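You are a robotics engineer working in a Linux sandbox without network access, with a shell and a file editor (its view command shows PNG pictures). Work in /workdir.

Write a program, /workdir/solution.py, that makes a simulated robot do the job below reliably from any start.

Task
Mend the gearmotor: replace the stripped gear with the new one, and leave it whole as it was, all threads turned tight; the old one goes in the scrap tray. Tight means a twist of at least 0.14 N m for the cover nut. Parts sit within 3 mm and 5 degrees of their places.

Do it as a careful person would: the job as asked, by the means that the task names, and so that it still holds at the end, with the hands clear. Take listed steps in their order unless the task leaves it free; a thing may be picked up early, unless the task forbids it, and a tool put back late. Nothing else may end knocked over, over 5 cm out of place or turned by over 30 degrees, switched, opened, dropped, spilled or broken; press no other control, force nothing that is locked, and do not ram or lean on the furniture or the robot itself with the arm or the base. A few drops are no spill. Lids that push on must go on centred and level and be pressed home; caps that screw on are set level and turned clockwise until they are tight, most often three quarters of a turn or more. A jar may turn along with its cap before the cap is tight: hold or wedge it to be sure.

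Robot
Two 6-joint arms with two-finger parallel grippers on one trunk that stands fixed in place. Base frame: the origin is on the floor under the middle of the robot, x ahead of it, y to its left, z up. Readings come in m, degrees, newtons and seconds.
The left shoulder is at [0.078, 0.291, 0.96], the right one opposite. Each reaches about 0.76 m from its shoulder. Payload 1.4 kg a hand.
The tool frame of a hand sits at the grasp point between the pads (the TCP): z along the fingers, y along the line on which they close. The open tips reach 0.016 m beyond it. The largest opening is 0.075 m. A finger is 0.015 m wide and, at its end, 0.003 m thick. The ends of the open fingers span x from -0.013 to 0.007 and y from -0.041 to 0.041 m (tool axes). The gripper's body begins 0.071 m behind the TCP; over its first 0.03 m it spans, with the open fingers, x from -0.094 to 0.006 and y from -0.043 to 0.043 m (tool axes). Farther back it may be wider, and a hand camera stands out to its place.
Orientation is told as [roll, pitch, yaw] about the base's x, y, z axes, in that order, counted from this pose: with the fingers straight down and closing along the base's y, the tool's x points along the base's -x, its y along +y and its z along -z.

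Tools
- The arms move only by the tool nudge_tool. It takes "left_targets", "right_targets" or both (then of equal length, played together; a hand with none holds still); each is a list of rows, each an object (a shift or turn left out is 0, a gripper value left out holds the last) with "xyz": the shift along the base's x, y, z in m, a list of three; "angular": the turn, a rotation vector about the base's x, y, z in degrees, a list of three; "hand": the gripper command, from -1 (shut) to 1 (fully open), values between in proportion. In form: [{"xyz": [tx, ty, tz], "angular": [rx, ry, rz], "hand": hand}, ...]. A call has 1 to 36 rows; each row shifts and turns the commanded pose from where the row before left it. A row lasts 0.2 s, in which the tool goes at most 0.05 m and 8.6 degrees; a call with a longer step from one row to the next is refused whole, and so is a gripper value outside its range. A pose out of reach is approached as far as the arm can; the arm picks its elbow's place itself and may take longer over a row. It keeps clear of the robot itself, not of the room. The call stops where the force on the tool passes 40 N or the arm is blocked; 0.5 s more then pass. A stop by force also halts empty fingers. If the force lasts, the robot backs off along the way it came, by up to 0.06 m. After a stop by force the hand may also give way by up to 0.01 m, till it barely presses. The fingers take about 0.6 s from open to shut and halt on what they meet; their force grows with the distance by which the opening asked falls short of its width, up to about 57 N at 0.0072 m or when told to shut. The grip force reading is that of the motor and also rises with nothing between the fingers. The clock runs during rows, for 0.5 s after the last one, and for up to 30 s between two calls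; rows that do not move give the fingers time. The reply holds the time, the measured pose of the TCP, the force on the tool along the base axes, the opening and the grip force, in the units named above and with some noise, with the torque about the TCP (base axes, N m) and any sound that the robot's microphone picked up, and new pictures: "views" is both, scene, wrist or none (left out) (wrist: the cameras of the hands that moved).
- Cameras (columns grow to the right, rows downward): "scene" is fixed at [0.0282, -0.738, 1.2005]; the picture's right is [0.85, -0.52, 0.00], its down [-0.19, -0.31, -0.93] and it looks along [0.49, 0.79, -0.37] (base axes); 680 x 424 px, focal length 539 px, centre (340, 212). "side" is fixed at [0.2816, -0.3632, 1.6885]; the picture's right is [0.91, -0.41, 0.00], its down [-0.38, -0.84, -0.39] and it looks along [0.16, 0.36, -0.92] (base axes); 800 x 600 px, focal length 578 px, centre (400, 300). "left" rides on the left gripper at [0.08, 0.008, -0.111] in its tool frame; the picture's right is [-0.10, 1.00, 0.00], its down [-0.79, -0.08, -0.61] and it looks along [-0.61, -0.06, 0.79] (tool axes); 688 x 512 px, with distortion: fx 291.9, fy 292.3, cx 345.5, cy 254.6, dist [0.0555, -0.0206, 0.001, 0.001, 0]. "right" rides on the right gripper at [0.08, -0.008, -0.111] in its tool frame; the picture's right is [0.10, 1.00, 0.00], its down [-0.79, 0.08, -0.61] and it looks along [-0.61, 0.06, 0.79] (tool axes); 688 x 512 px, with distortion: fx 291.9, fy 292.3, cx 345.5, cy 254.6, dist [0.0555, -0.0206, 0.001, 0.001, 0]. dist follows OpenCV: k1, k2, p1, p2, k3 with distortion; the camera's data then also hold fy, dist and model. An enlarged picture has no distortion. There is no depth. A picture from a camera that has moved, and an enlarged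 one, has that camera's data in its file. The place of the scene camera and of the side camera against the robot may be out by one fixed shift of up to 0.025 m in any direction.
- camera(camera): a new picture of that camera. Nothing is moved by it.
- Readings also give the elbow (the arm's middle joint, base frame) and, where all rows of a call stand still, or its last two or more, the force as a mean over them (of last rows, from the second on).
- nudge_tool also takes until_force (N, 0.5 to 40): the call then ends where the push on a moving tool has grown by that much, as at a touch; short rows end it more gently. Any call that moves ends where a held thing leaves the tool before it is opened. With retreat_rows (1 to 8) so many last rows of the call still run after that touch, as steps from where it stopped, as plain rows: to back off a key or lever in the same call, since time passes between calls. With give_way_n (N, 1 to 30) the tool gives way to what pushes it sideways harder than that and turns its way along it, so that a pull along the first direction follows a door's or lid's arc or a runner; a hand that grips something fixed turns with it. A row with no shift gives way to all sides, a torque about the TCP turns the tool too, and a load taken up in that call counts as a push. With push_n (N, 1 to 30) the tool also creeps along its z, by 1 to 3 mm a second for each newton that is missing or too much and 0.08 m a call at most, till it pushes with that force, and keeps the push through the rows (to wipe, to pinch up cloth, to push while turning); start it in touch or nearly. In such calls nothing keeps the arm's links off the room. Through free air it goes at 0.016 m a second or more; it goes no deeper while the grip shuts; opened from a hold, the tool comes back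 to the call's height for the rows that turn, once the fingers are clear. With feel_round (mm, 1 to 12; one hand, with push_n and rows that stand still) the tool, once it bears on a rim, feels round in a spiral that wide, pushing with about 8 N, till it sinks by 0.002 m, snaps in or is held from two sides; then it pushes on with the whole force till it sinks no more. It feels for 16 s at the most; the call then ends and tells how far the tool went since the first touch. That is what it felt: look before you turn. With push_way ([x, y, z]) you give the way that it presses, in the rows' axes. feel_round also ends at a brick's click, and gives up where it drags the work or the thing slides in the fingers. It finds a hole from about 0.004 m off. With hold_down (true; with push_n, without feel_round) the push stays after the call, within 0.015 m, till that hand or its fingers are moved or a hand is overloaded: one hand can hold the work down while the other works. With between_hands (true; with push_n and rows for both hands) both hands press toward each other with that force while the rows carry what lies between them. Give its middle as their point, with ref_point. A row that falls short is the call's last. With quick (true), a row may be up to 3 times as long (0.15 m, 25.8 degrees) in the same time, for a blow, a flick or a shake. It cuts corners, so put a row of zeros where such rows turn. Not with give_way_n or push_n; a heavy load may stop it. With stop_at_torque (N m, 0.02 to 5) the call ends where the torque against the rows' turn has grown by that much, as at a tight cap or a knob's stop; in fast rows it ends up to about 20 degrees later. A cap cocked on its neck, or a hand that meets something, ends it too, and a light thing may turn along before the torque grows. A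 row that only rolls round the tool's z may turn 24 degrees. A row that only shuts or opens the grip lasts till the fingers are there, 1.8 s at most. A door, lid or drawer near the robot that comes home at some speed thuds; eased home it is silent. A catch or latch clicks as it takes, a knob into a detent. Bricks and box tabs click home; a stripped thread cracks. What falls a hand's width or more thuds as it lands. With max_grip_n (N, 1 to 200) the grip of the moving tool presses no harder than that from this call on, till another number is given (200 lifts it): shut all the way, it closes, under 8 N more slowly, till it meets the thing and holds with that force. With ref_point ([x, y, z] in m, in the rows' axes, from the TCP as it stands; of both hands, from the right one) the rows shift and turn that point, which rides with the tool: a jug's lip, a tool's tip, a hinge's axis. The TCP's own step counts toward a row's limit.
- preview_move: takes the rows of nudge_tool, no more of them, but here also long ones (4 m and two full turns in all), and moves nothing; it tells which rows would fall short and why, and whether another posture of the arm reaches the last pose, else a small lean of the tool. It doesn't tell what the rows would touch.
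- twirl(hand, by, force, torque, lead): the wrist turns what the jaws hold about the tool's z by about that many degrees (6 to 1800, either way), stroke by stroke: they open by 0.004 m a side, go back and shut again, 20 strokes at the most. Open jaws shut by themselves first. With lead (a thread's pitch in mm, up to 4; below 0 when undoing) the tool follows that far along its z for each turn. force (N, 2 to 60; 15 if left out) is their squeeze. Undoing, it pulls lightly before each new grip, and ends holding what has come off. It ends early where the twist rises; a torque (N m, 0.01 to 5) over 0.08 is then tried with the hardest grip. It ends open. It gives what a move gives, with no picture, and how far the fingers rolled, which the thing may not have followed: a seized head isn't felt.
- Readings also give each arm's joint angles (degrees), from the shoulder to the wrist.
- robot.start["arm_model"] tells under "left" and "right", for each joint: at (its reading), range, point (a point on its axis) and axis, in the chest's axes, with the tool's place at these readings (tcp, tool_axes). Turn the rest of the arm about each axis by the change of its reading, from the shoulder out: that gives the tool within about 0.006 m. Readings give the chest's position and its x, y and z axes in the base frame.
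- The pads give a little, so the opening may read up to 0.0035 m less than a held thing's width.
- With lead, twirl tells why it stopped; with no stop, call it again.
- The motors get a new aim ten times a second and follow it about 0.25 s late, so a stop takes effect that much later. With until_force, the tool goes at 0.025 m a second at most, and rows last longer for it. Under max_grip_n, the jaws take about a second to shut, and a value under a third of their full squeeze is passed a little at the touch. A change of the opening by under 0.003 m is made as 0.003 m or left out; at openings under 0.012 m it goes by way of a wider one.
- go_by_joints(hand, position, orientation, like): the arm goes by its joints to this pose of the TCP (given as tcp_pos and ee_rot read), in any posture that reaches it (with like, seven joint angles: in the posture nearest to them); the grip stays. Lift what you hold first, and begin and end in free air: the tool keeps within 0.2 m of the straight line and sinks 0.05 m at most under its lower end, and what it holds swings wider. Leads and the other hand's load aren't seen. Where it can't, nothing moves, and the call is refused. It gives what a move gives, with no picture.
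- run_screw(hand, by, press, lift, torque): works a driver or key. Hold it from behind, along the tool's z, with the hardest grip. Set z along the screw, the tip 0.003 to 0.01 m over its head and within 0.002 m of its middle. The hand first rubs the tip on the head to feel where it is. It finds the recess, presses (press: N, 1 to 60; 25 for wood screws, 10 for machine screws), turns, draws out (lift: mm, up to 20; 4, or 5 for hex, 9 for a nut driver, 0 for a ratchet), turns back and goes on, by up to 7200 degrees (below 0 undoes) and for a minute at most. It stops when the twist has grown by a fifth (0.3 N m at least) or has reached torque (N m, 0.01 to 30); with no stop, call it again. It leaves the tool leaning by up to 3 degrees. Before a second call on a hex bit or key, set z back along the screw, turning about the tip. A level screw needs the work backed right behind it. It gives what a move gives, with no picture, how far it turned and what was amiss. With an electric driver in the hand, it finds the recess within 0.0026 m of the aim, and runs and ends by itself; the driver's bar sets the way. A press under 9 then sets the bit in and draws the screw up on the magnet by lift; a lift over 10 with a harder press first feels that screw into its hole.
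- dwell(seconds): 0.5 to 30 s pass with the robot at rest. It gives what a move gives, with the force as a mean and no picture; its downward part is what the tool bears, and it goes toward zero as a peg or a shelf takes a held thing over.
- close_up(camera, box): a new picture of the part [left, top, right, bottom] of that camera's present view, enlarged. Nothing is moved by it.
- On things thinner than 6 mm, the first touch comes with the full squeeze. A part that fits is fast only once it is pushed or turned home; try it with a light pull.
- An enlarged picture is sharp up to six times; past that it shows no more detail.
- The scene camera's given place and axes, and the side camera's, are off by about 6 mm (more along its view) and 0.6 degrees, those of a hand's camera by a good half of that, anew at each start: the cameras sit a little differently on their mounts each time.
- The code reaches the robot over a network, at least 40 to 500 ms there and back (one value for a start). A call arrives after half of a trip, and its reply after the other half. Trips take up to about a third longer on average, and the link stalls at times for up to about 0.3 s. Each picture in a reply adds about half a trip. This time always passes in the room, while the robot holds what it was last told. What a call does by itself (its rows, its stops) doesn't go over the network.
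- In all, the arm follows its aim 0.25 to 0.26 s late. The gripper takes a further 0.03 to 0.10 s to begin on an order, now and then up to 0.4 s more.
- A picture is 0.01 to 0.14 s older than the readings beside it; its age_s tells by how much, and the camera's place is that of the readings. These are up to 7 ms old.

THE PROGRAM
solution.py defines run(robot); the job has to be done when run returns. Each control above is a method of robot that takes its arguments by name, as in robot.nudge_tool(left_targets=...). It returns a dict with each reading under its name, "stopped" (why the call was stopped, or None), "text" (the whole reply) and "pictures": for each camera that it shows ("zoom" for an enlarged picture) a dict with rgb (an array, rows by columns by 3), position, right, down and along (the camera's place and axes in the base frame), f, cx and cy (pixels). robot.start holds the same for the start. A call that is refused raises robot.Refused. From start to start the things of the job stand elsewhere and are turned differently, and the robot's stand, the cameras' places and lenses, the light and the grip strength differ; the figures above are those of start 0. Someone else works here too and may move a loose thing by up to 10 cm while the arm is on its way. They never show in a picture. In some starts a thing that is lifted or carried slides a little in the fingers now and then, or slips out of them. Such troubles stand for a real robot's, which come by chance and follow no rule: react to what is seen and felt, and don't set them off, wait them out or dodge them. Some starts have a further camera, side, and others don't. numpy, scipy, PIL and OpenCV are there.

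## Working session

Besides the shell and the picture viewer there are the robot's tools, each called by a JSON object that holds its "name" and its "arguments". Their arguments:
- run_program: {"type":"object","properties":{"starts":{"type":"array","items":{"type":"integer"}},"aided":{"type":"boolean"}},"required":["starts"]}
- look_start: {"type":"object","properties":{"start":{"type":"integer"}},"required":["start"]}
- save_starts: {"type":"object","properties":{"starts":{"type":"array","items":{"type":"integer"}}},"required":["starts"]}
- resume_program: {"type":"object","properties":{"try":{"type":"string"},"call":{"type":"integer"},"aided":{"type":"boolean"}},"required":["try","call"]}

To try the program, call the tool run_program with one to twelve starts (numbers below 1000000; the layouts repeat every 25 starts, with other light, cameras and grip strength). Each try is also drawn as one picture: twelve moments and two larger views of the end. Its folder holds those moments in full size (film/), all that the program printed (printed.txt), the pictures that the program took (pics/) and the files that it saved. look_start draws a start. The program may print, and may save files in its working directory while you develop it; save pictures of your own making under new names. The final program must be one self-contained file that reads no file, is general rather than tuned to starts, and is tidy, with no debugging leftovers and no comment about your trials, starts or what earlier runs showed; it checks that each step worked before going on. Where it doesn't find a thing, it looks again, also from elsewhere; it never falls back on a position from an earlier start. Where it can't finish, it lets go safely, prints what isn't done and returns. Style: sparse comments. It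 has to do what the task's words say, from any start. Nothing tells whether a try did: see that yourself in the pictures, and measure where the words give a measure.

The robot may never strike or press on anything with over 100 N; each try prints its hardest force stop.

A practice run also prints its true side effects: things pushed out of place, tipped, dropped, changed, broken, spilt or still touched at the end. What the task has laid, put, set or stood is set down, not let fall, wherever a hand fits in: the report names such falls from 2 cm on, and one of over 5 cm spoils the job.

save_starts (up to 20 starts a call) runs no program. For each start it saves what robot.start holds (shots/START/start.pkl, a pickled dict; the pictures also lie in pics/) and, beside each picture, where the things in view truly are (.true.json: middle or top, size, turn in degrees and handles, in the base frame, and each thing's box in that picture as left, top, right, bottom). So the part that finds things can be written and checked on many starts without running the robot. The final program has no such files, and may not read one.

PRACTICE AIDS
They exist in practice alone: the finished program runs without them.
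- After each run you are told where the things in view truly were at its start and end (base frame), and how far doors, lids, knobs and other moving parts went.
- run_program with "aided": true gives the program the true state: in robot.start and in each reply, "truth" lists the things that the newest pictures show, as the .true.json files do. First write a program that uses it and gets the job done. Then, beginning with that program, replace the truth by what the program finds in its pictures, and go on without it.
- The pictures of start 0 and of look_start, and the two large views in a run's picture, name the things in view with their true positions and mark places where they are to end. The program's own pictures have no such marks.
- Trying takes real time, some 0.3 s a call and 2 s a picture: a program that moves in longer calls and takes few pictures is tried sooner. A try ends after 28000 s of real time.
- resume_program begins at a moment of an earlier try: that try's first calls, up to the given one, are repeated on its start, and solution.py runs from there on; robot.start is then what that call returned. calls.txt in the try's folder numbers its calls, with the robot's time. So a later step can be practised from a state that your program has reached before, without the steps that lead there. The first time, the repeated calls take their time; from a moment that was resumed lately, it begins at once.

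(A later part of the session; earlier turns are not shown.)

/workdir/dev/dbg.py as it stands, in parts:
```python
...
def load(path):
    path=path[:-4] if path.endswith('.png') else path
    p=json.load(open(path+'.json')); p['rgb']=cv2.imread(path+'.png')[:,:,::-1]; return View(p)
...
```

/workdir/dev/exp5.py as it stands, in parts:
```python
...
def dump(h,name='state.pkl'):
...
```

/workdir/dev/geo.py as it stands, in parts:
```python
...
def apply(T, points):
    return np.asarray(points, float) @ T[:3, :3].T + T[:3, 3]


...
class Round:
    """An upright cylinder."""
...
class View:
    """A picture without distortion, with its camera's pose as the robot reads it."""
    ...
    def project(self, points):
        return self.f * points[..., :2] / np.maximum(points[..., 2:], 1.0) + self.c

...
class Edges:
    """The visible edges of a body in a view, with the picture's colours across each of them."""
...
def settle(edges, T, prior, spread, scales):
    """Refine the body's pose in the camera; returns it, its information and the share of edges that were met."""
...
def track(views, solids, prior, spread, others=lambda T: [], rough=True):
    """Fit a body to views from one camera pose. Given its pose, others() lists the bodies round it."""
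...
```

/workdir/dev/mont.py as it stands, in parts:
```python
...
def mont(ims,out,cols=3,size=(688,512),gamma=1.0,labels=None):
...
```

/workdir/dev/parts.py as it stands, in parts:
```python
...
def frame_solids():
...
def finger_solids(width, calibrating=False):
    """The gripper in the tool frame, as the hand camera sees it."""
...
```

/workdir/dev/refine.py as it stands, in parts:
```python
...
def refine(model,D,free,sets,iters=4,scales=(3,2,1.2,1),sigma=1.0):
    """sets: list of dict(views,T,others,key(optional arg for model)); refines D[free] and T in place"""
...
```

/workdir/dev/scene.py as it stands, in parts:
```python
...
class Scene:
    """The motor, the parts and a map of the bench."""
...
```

```bash
cd /workdir/dev; cat refine.py dbg.py mont.py; cat > /tmp/c.py <<'E'
import sys,pickle
sys.path.insert(0,'/workdir/dev')
from job import *
for s in (23,6):
    D=pickle.load(open(f'/workdir/runs/010_start{s}/log.pkl','rb'))
    import os
    os.makedirs(f'/tmp/s{s}',exist_ok=True)
    for i,sh in enumerate(D['shots']):
        for j,v in enumerate(sh['views']):
            im=np.clip(255*(np.clip(v.rgb*v.gain,0,255)/255)**0.8,0,255).astype(np.uint8)
            cv2.imwrite(f'/tmp/s{s}/{i:02d}_{j}.png',im[...,::-1])
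        print(s,i,sh['tag'],[tuple(v.size) for v in sh['views']],round(sh['views'][1].f))
E
python3 /tmp/c.py | awk '{printf "%s; ", $0}' | sed 's/np.int64//g; s/\[[^]]*\]//g'
```

```text
from dbg import *
def bounds(s):
    if isinstance(s,Hull): return s.points.min(0),s.points.max(0)
    return np.r_[s.xy-s.radius,s.low],np.r_[s.xy+s.radius,s.high]
def refine(model,D,free,sets,iters=4,scales=(3,2,1.2,1),sigma=1.0):
    """sets: list of dict(views,T,others,key(optional arg for model)); refines D[free] and T in place"""
    for it in range(iters):
        n=len(free); H=np.eye(n)/sigma**2; g=np.zeros(n); keep=[]; cache={}
        for st in sets:
            key=st.get('key')
            if key not in cache:
                mk=(lambda d:model(d,key)) if key is not None else model
                S=mk(D); B=np.array([bounds(s) for s in S]); dB=[]
                for k in free:
                    d=dict(D); d[k]+=0.05; dB.append((np.array([bounds(s) for s in mk(d)])-B)/0.05)
                cache[key]=S,B,np.array(dB)
            S,B,dB=cache[key]
            es=[Edges(v,S,st['T'],st['others'],3,8) for v in st['views']]; es=[e for e in es if len(e.points)]
            sc=scales[min(it,len(scales)-1)]
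            st['T'],_,st['met']=settle(es,st['T'],st['T'],np.eye(6)*4,[sc]*3)
            settle(es,st['T'],st['T'],np.eye(6)*1e-9,[sc])
            Js,Ks,ws,ms=[],[],[],[]
            for e in es:
                dist=np.array([np.abs(s.distance(e.points))+(0 if s.tracked else 9)+1e-6*s.reach for s in S]); own=dist.argmin(0)
                t=(e.points-B[own,0])/(B[own,1]-B[own,0])
                dp=dB[:,own,0]*(1-t)+dB[:,own,1]*t
                J=e.rates(st['T']); Js.append(J); Ks.append(np.einsum('kij,ij->ik',dp,J[:,:3])); ws.append(e.weight); ms.append(e.miss)
            J,K,w,m=map(np.concatenate,(Js,Ks,ws,ms))
            A=J.T@(J*w[:,None])+np.eye(6)*0.01; C=J.T@(K*w[:,None]); a=J.T@(w*m)
            H+=K.T@(K*w[:,None])-C.T@np.linalg.solve(A,C); g+=K.T@(w*m)-C.T@np.linalg.solve(A,a)
            st['rms']=np.sqrt((w*m*m).sum()/w.sum())
        d=np.linalg.solve(H,g)
        for k,x in zip(free,d): D[k]=round(D[k]+x,3)
    sd=np.sqrt(np.diag(np.linalg.inv(H)))
    print(' '.join(f'{k}={D[k]:.2f}({s:.2f})' for k,s in zip(free,sd)))
    print('met',np.round([s['met'] for s in sets],2)); print('rms',np.round([s['rms'] for s in sets],2))
import json,cv2,numpy as np
from geo import *
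def load(path):
    path=path[:-4] if path.endswith('.png') else path
    p=json.load(open(path+'.json')); p['rgb']=cv2.imread(path+'.png')[:,:,::-1]; return View(p)
def overlay(view,items,k=2,gamma=1.0):
    im=cv2.resize(view.rgb[:,:,::-1],None,fx=k,fy=k,interpolation=cv2.INTER_CUBIC)
    if gamma!=1: im=(255*(im/255.)**gamma).astype(np.uint8)
    for solids,T,others in items:
        e=Edges(view,solids,T,others,4,4)
        if not len(e.points): continue
        settle([e],T,T,np.eye(6)*1e-8,[1])
        for p,w in zip(e.pixel,e.weight):
            cv2.circle(im,tuple(np.round(((p+0.5)*k-0.5)*16).astype(int)),16,(255,0,255) if w>0.45 else (0,0,255),-1,cv2.LINE_AA,4)
    return im
import cv2,sys,numpy as np
def mont(ims,out,cols=3,size=(688,512),gamma=1.0,labels=None):
    o=[]
    for i,im in enumerate(ims):
        lab=None
        if isinstance(im,str): lab=im.split('/')[-1][:-4]; im=cv2.imread(im)
        if labels: lab=labels[i]
        im=cv2.resize(im,size,interpolation=cv2.INTER_AREA)
        if gamma!=1: im=(255*(im/255.)**gamma).astype(np.uint8)
        if lab: cv2.putText(im,str(lab),(4,16),0,0.5,(0,255,255),1,cv2.LINE_AA)
        o.append(im)
    while len(o)%cols: o.append(np.zeros_like(o[0]))
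    cv2.imwrite(out,np.vstack([np.hstack(o[i:i+cols]) for i in range(0,len(o),cols)]))
if __name__=='__main__':
    out,cols,w,h,g=sys.argv[1],int(sys.argv[2]),int(sys.argv[3]),int(sys.argv[4]),float(sys.argv[5])
    mont(sys.argv[6:],out,cols,(w,h),g)
23 0 at first nut  876; 23 1 lifted first nut  876; 23 2 carrying first nut  880; 23 3 parked first nut  880; 23 4 at second nut  881; 23 5 lifted second nut  880; 23 6 carrying second nut  880; 23 7 parked second nut  883; 23 8 over cover  880; 23 9 gripped cover  883; 23 10 lifted cover  883; 23 11 carrying cover  884; 23 12 parked cover  885; 23 13 over output gear  880; 23 14 gripped output gear  881; 23 15 lifted output gear  880; 23 16 carrying output gear  884; 23 17 parked output gear  882; 23 18 over gold gear  878; 23 19 gripped gold gear  877; 23 20 lifted gold gear  878; 23 21 carrying gold gear  884; 23 22 parked gold gear  880; 23 23 over blue gear  880; 23 24 gripped blue gear  877; 23 25 lifted blue gear  877; 23 26 carrying blue gear  884; 23 27 parked blue gear  884; 23 28 over black gear  880; 23 29 gripped black gear  881; 23 30 lifted black gear  877; 23 31 carrying black gear  880; 23 32 parked black gear  880; 23 33 over stripped gear  884; 23 34 gripped stripped gear  881; 23 35 lifted stripped gear  882; 23 36 carrying stripped gear  884; 23 37 parked stripped gear  884; 23 38 open  738; 6 0 at first nut  876; 6 1 lifted first nut  881; 6 2 carrying first nut  884; 6 3 parked first nut  878; 6 4 at second nut  876; 6 5 lifted second nut  876; 6 6 carrying second nut  880; 6 7 parked second nut  884; 6 8 over cover  881; 6 9 gripped cover  876; 6 10 lifted cover  881; 6 11 carrying cover  881; 6 12 parked cover  880; 6 13 over output gear  881; 6 14 gripped output gear  878; 6 15 lifted output gear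  878; 6 16 carrying output gear  884; 6 17 parked output gear  880; 6 18 over gold gear  880; 6 19 gripped gold gear  881; 6 20 lifted gold gear  876; 6 21 carrying gold gear  884; 6 22 parked gold gear  884; 6 23 over blue gear  884; 6 24 gripped blue gear  881; 6 25 lifted blue gear  880; 6 26 carrying blue gear  882; 6 27 parked blue gear  880; 6 28 over black gear  879; 6 29 gripped black gear  876; 6 30 lifted black gear  876; 6 31 carrying black gear  883; 6 32 parked black gear  884; 6 33 over stripped gear  878; 6 34 gripped stripped gear  876; 6 35 lifted stripped gear  881; 6 36 carrying stripped gear  884; 6 37 parked stripped gear  880; 6 38 open  737; 6 39 open  737; 6 40 open  739; 6 41 open  738; 
```

```bash
cd /tmp/s6; python3 /workdir/dev/mont.py /tmp/m1.png 3 560 417 1.0 01_1.png 10_1.png 13_1.png 15_1.png 17_1.png 20_1.png 25_1.png 33_1.png 35_1.png 38_1.png 39_1.png 41_1.png
```

```text
(no output)
```

View /tmp/m1.png

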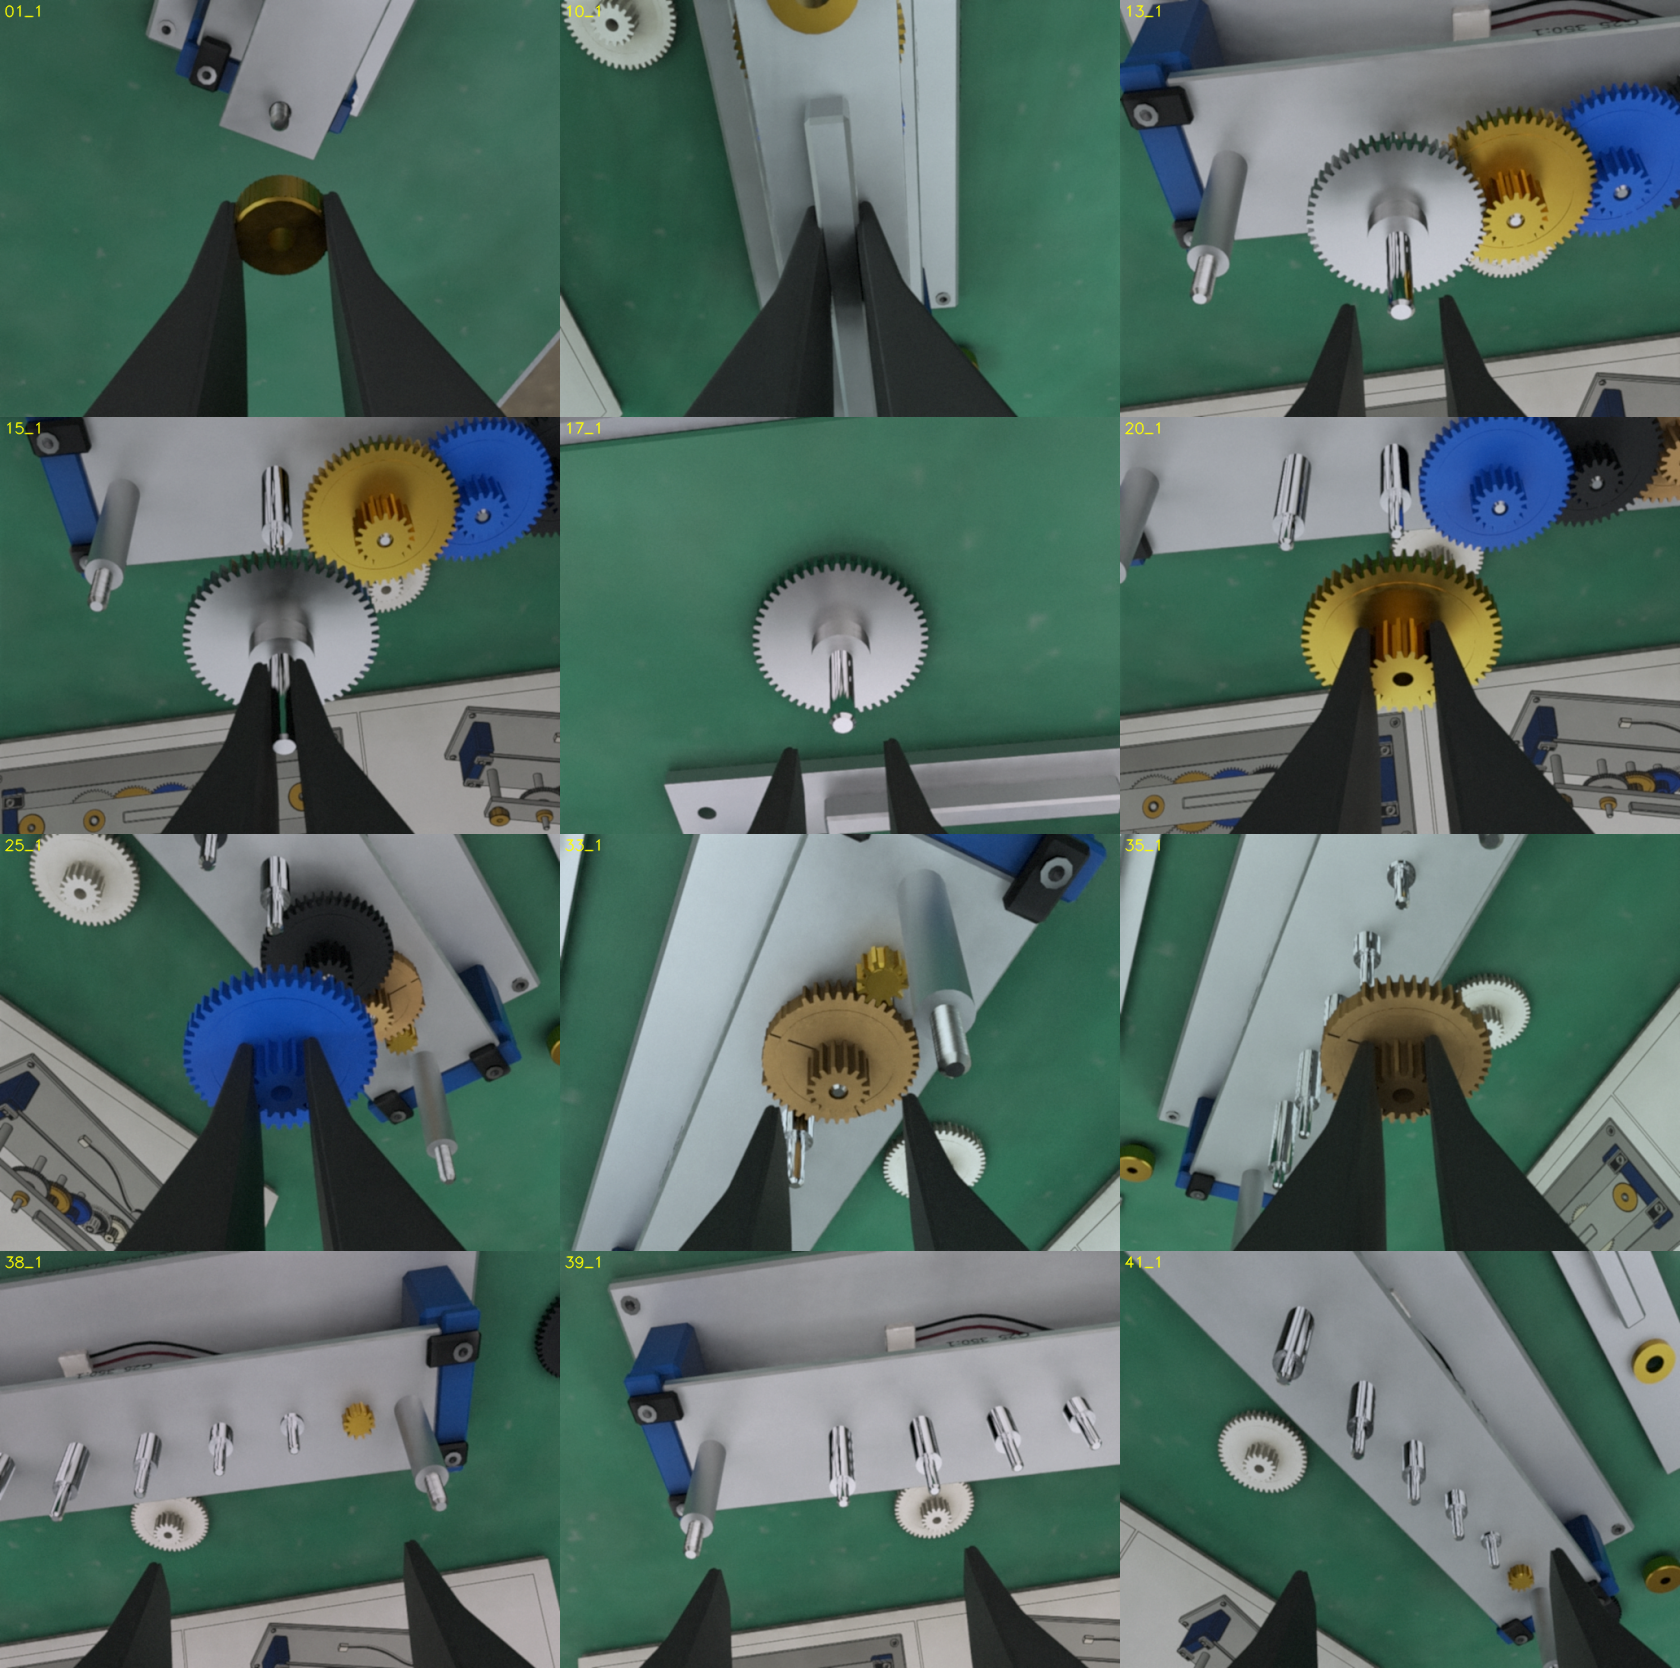

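```bash
cd /workdir/dev; cat > dbg.py <<'E'
import json,cv2,pickle,sys,numpy as np
from job import *
from mont import mont
np.set_printoptions(suppress=True,linewidth=200,precision=2)
def load(path):
    path=path[:-4] if path.endswith('.png') else path
    p=json.load(open(path+'.json')); p['rgb']=cv2.imread(path+'.png')[:,:,::-1]; return View(p)
def shots(run):
    D=pickle.load(open(f'/workdir/runs/{run}/log.pkl','rb'))
    for s in D['shots']:
        for v in s['views']: v.image=(v.rgb*v.gain).astype(np.float32)
    return D['shots']
def overlay(view,items,k=2,gamma=0.8):
    im=cv2.resize(np.clip(view.image,0,255).astype(np.uint8)[:,:,::-1],None,fx=k,fy=k,interpolation=cv2.INTER_CUBIC)
    if gamma!=1: im=(255*(im/255.)**gamma).astype(np.uint8)
    for solids,T,others in items:
        e=Edges(view,solids,T,others if callable(others) else (lambda T:others),4,4)
        if not len(e.points): continue
        settle([e],T,T,np.eye(6)*1e-8,[1])
        for p,w in zip(e.pixel,e.weight):
            cv2.circle(im,tuple(np.round(((p+0.5)*k-0.5)*16).astype(int)),14,(255,0,255) if w>0.45 else (0,0,255),-1,cv2.LINE_AA,4)
    return im
def crop(im,view,p,k,half):
    c=((view.project(p)+0.5)*k).astype(int)
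    return cv2.getRectSubPix(im,(2*half[0],2*half[1]),(float(c[0]),float(c[1])))
E
cat > cal4.py <<'E'
from dbg import *
S=shots('010_start6')+shots('010_start23')
sc=Scene(); P={p.name:p for p in sc.parts}
out=[];labs=[]
for i,us in ((13,[98,51.3]),(20,[51.3,22.5]),(25,[-5,-98]),(33,[-98]),(35,[-57.3,-31.5]),(39,[98,51.3,-5]),(42+20,[22.5,51.3]),(42+35,[-57.3,-31.5])):
    s=S[i]; T=inv(s['eye'])@s['motor']; v=s['views'][1]
    fr=frame_solids()
    for x in fr: x.tracked=True
    oth=[(P[n].solids,inv(s['eye'])@W) for n,(st,W) in s['parts'].items() if W is not None]
    im=overlay(v,[(fr,T,oth)],3)
    for u in us:
        z={98:100,-98:100}.get(u) or dict(PINS)[u]+6
        if i==13 and u==51.3: z=108
        out.append(crop(im,v,apply(T,[u,0,z]),3,(200,240))); labs.append(f'{i} {u}')
mont(out,'/tmp/m1.png',4,(400,480),labels=labs)
E
python3 cal4.py
```

```text
(no output)
```

View /tmp/m1.png

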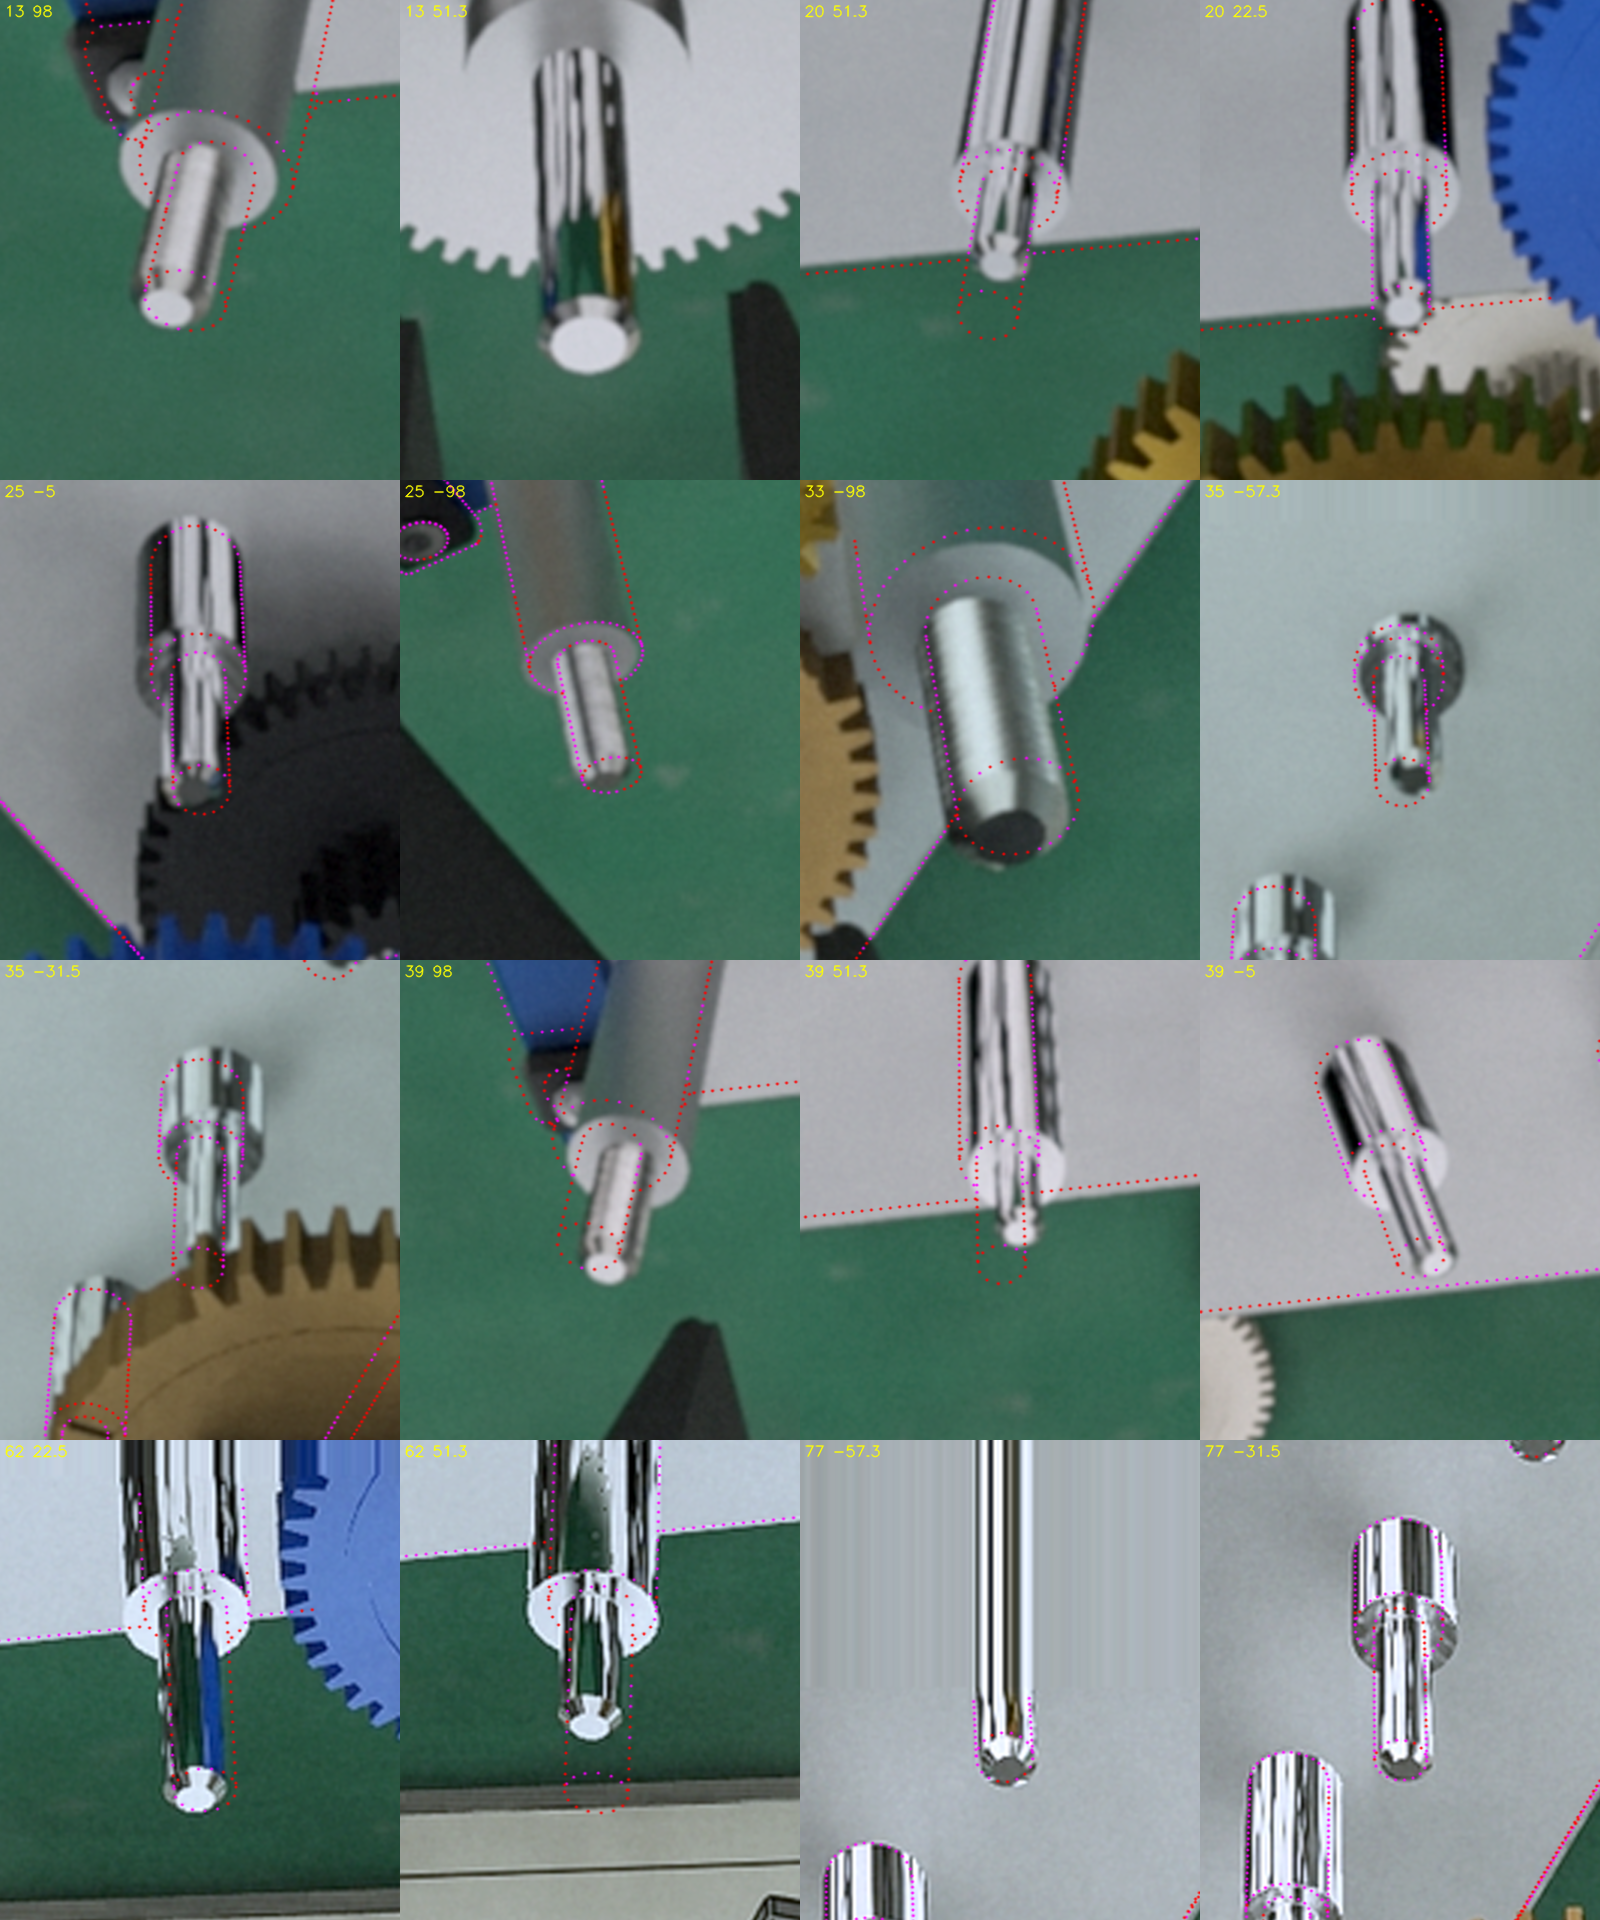

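```bash
cd /workdir/dev; sed -i "s/Edges(v,S,st\['T'\],st\['others'\],3,8)/Edges(v,S,st['T'],lambda T:st['others'],3,8)/" refine.py; cat > cal5.py <<'E'
from refine import *
S=shots('010_start6')+shots('010_start23')
sc=Scene(); P={p.name:p for p in sc.parts}
names=['stripped gear','black gear','blue gear','gold gear','output gear']
D=dict(sr=4.0,pr=2.0,stud=107.,studr=2.5,post=93.,hubr=6.5,hubh=6.,shaft=36.,ph=15.,wh=5.)
for i,(u,z) in enumerate(PINS): D[f'u{i}']=u; D[f'z{i}']=z; D[f't{i}']=14.5 if i<4 else 10; D[f'r{i}']=[18,19,20,20.6,21.5][i]; D[f'p{i}']=6.
def model(d,on):
    s=frame_solids(); s=[x for x in s if not (isinstance(x,Round) and (abs(x.xy[1])<1 and x.stuff==STEEL))]
    for k in (-1,1): s+=[Round(98*k,0,5,51,d['post'],STEEL),Round(98*k,0,d['studr'],d['post'],d['stud']-1.5,STEEL),Round(98*k,0,1.5,d['stud']-.1,d['stud'],STEEL)]
    for i in range(5):
        u,z=d[f'u{i}'],d[f'z{i}']
        s+=[Round(u,0,d['sr'],51,z,STEEL)]
        if on[i]:
            st=P[names[i]].stuff
            s+=[Round(u,0,d[f'r{i}'],z,z+d['wh'],st)]
            s+=[Round(u,0,d[f'p{i}'],z+d['wh'],z+d['ph'],st),Round(u,0,2,z+d['ph']-.1,z+d['ph']+.01,STEEL)] if i<4 else [Round(u,0,d['hubr'],z+d['wh'],z+d['wh']+d['hubh'],st),Round(u,0,3,z+d['wh']+d['hubh'],z+d['shaft']-.7,st),Round(u,0,2.2,z+d['shaft']-.1,z+d['shaft'],st)]
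        else: s+=[Round(u,0,d['pr'],z,z+d[f't{i}']-.8,STEEL),Round(u,0,1.2,z+d[f't{i}']-.1,z+d[f't{i}'],STEEL)]
    return s
sets=[]
for s in S:
    if s['parts']['cover'][0] or s['held']=='cover' or not s['tag'].startswith(('over','lifted','open','gripped')): continue
    on=tuple(s['parts'][n][0] for n in names)
    oth=[(finger_solids(s['views'][0].width),inv(s['camera']))]+([(P[s['held']].solids,inv(s['camera'])@s['hold'])] if s['held'] else [])
    T=inv(s['eye'])@s['motor']
    T,_,met=track(s['views'],model(D,on),T,np.diag([2,2,2,.7,.7,.7])**2,lambda T:oth)
    sets.append(dict(views=s['views'],T=T,others=oth,key=on,tag=s['tag']))
refine(model,D,list(D),sets,iters=5,scales=(2.5,2,1.5,1,1))
pickle.dump((D,[(s['T'],s['key']) for s in sets]),open('/tmp/cal5.pkl','wb'))
mont([overlay(s['views'][1],[(model(D,s['key']),s['T'],s['others'])],2) for s in (sets[0],sets[5],sets[9],sets[21])],'/tmp/m1.png',2,(1000,744))
E
time python3 cal5.py
```

```text
sr=4.15(0.00) pr=1.96(0.00) stud=106.82(0.01) studr=2.48(0.00) post=93.18(0.01) hubr=7.20(0.01) hubh=6.35(0.03) shaft=36.09(0.03) ph=14.49(0.01) wh=4.69(0.01) u0=-57.33(0.01) z0=53.65(0.01) t0=14.47(0.05) r0=17.79(0.00) p0=6.06(0.01) u1=-31.43(0.01) z1=60.42(0.01) t1=14.84(0.03) r1=19.67(0.00) p1=6.00(0.01) u2=-4.89(0.01) z2=67.38(0.01) t2=14.85(0.03) r2=20.62(0.01) p2=6.04(0.01) u3=22.50(0.01) z3=74.48(0.01) t3=14.78(0.02) r3=21.37(0.01) p3=6.36(0.01) u4=51.29(0.01) z4=81.30(0.01) t4=8.95(0.02) r4=22.05(0.01) p4=6.00(1.00)
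met [0.74 0.71 0.83 0.72 0.67 0.82 0.8  0.82 0.83 0.75 0.73 0.88 0.83 0.82 0.88 0.86 0.84 0.88 0.89 0.75 0.73 0.85 0.75 0.75 0.84 0.81 0.75 0.86 0.89 0.84 0.95 0.89 0.88 0.94 0.86]
rms [0.87 0.88 0.81 0.9  0.91 0.78 0.77 0.73 0.76 0.8  0.8  0.7  0.71 0.75 0.72 0.73 0.71 0.69 0.63 0.77 0.76 0.7  0.77 0.76 0.7  0.74 0.78 0.66 0.7  0.66 0.5  0.63 0.66 0.55 0.67]
real	0m32.726s
user	0m59.781s
sys	0m1.001s
```

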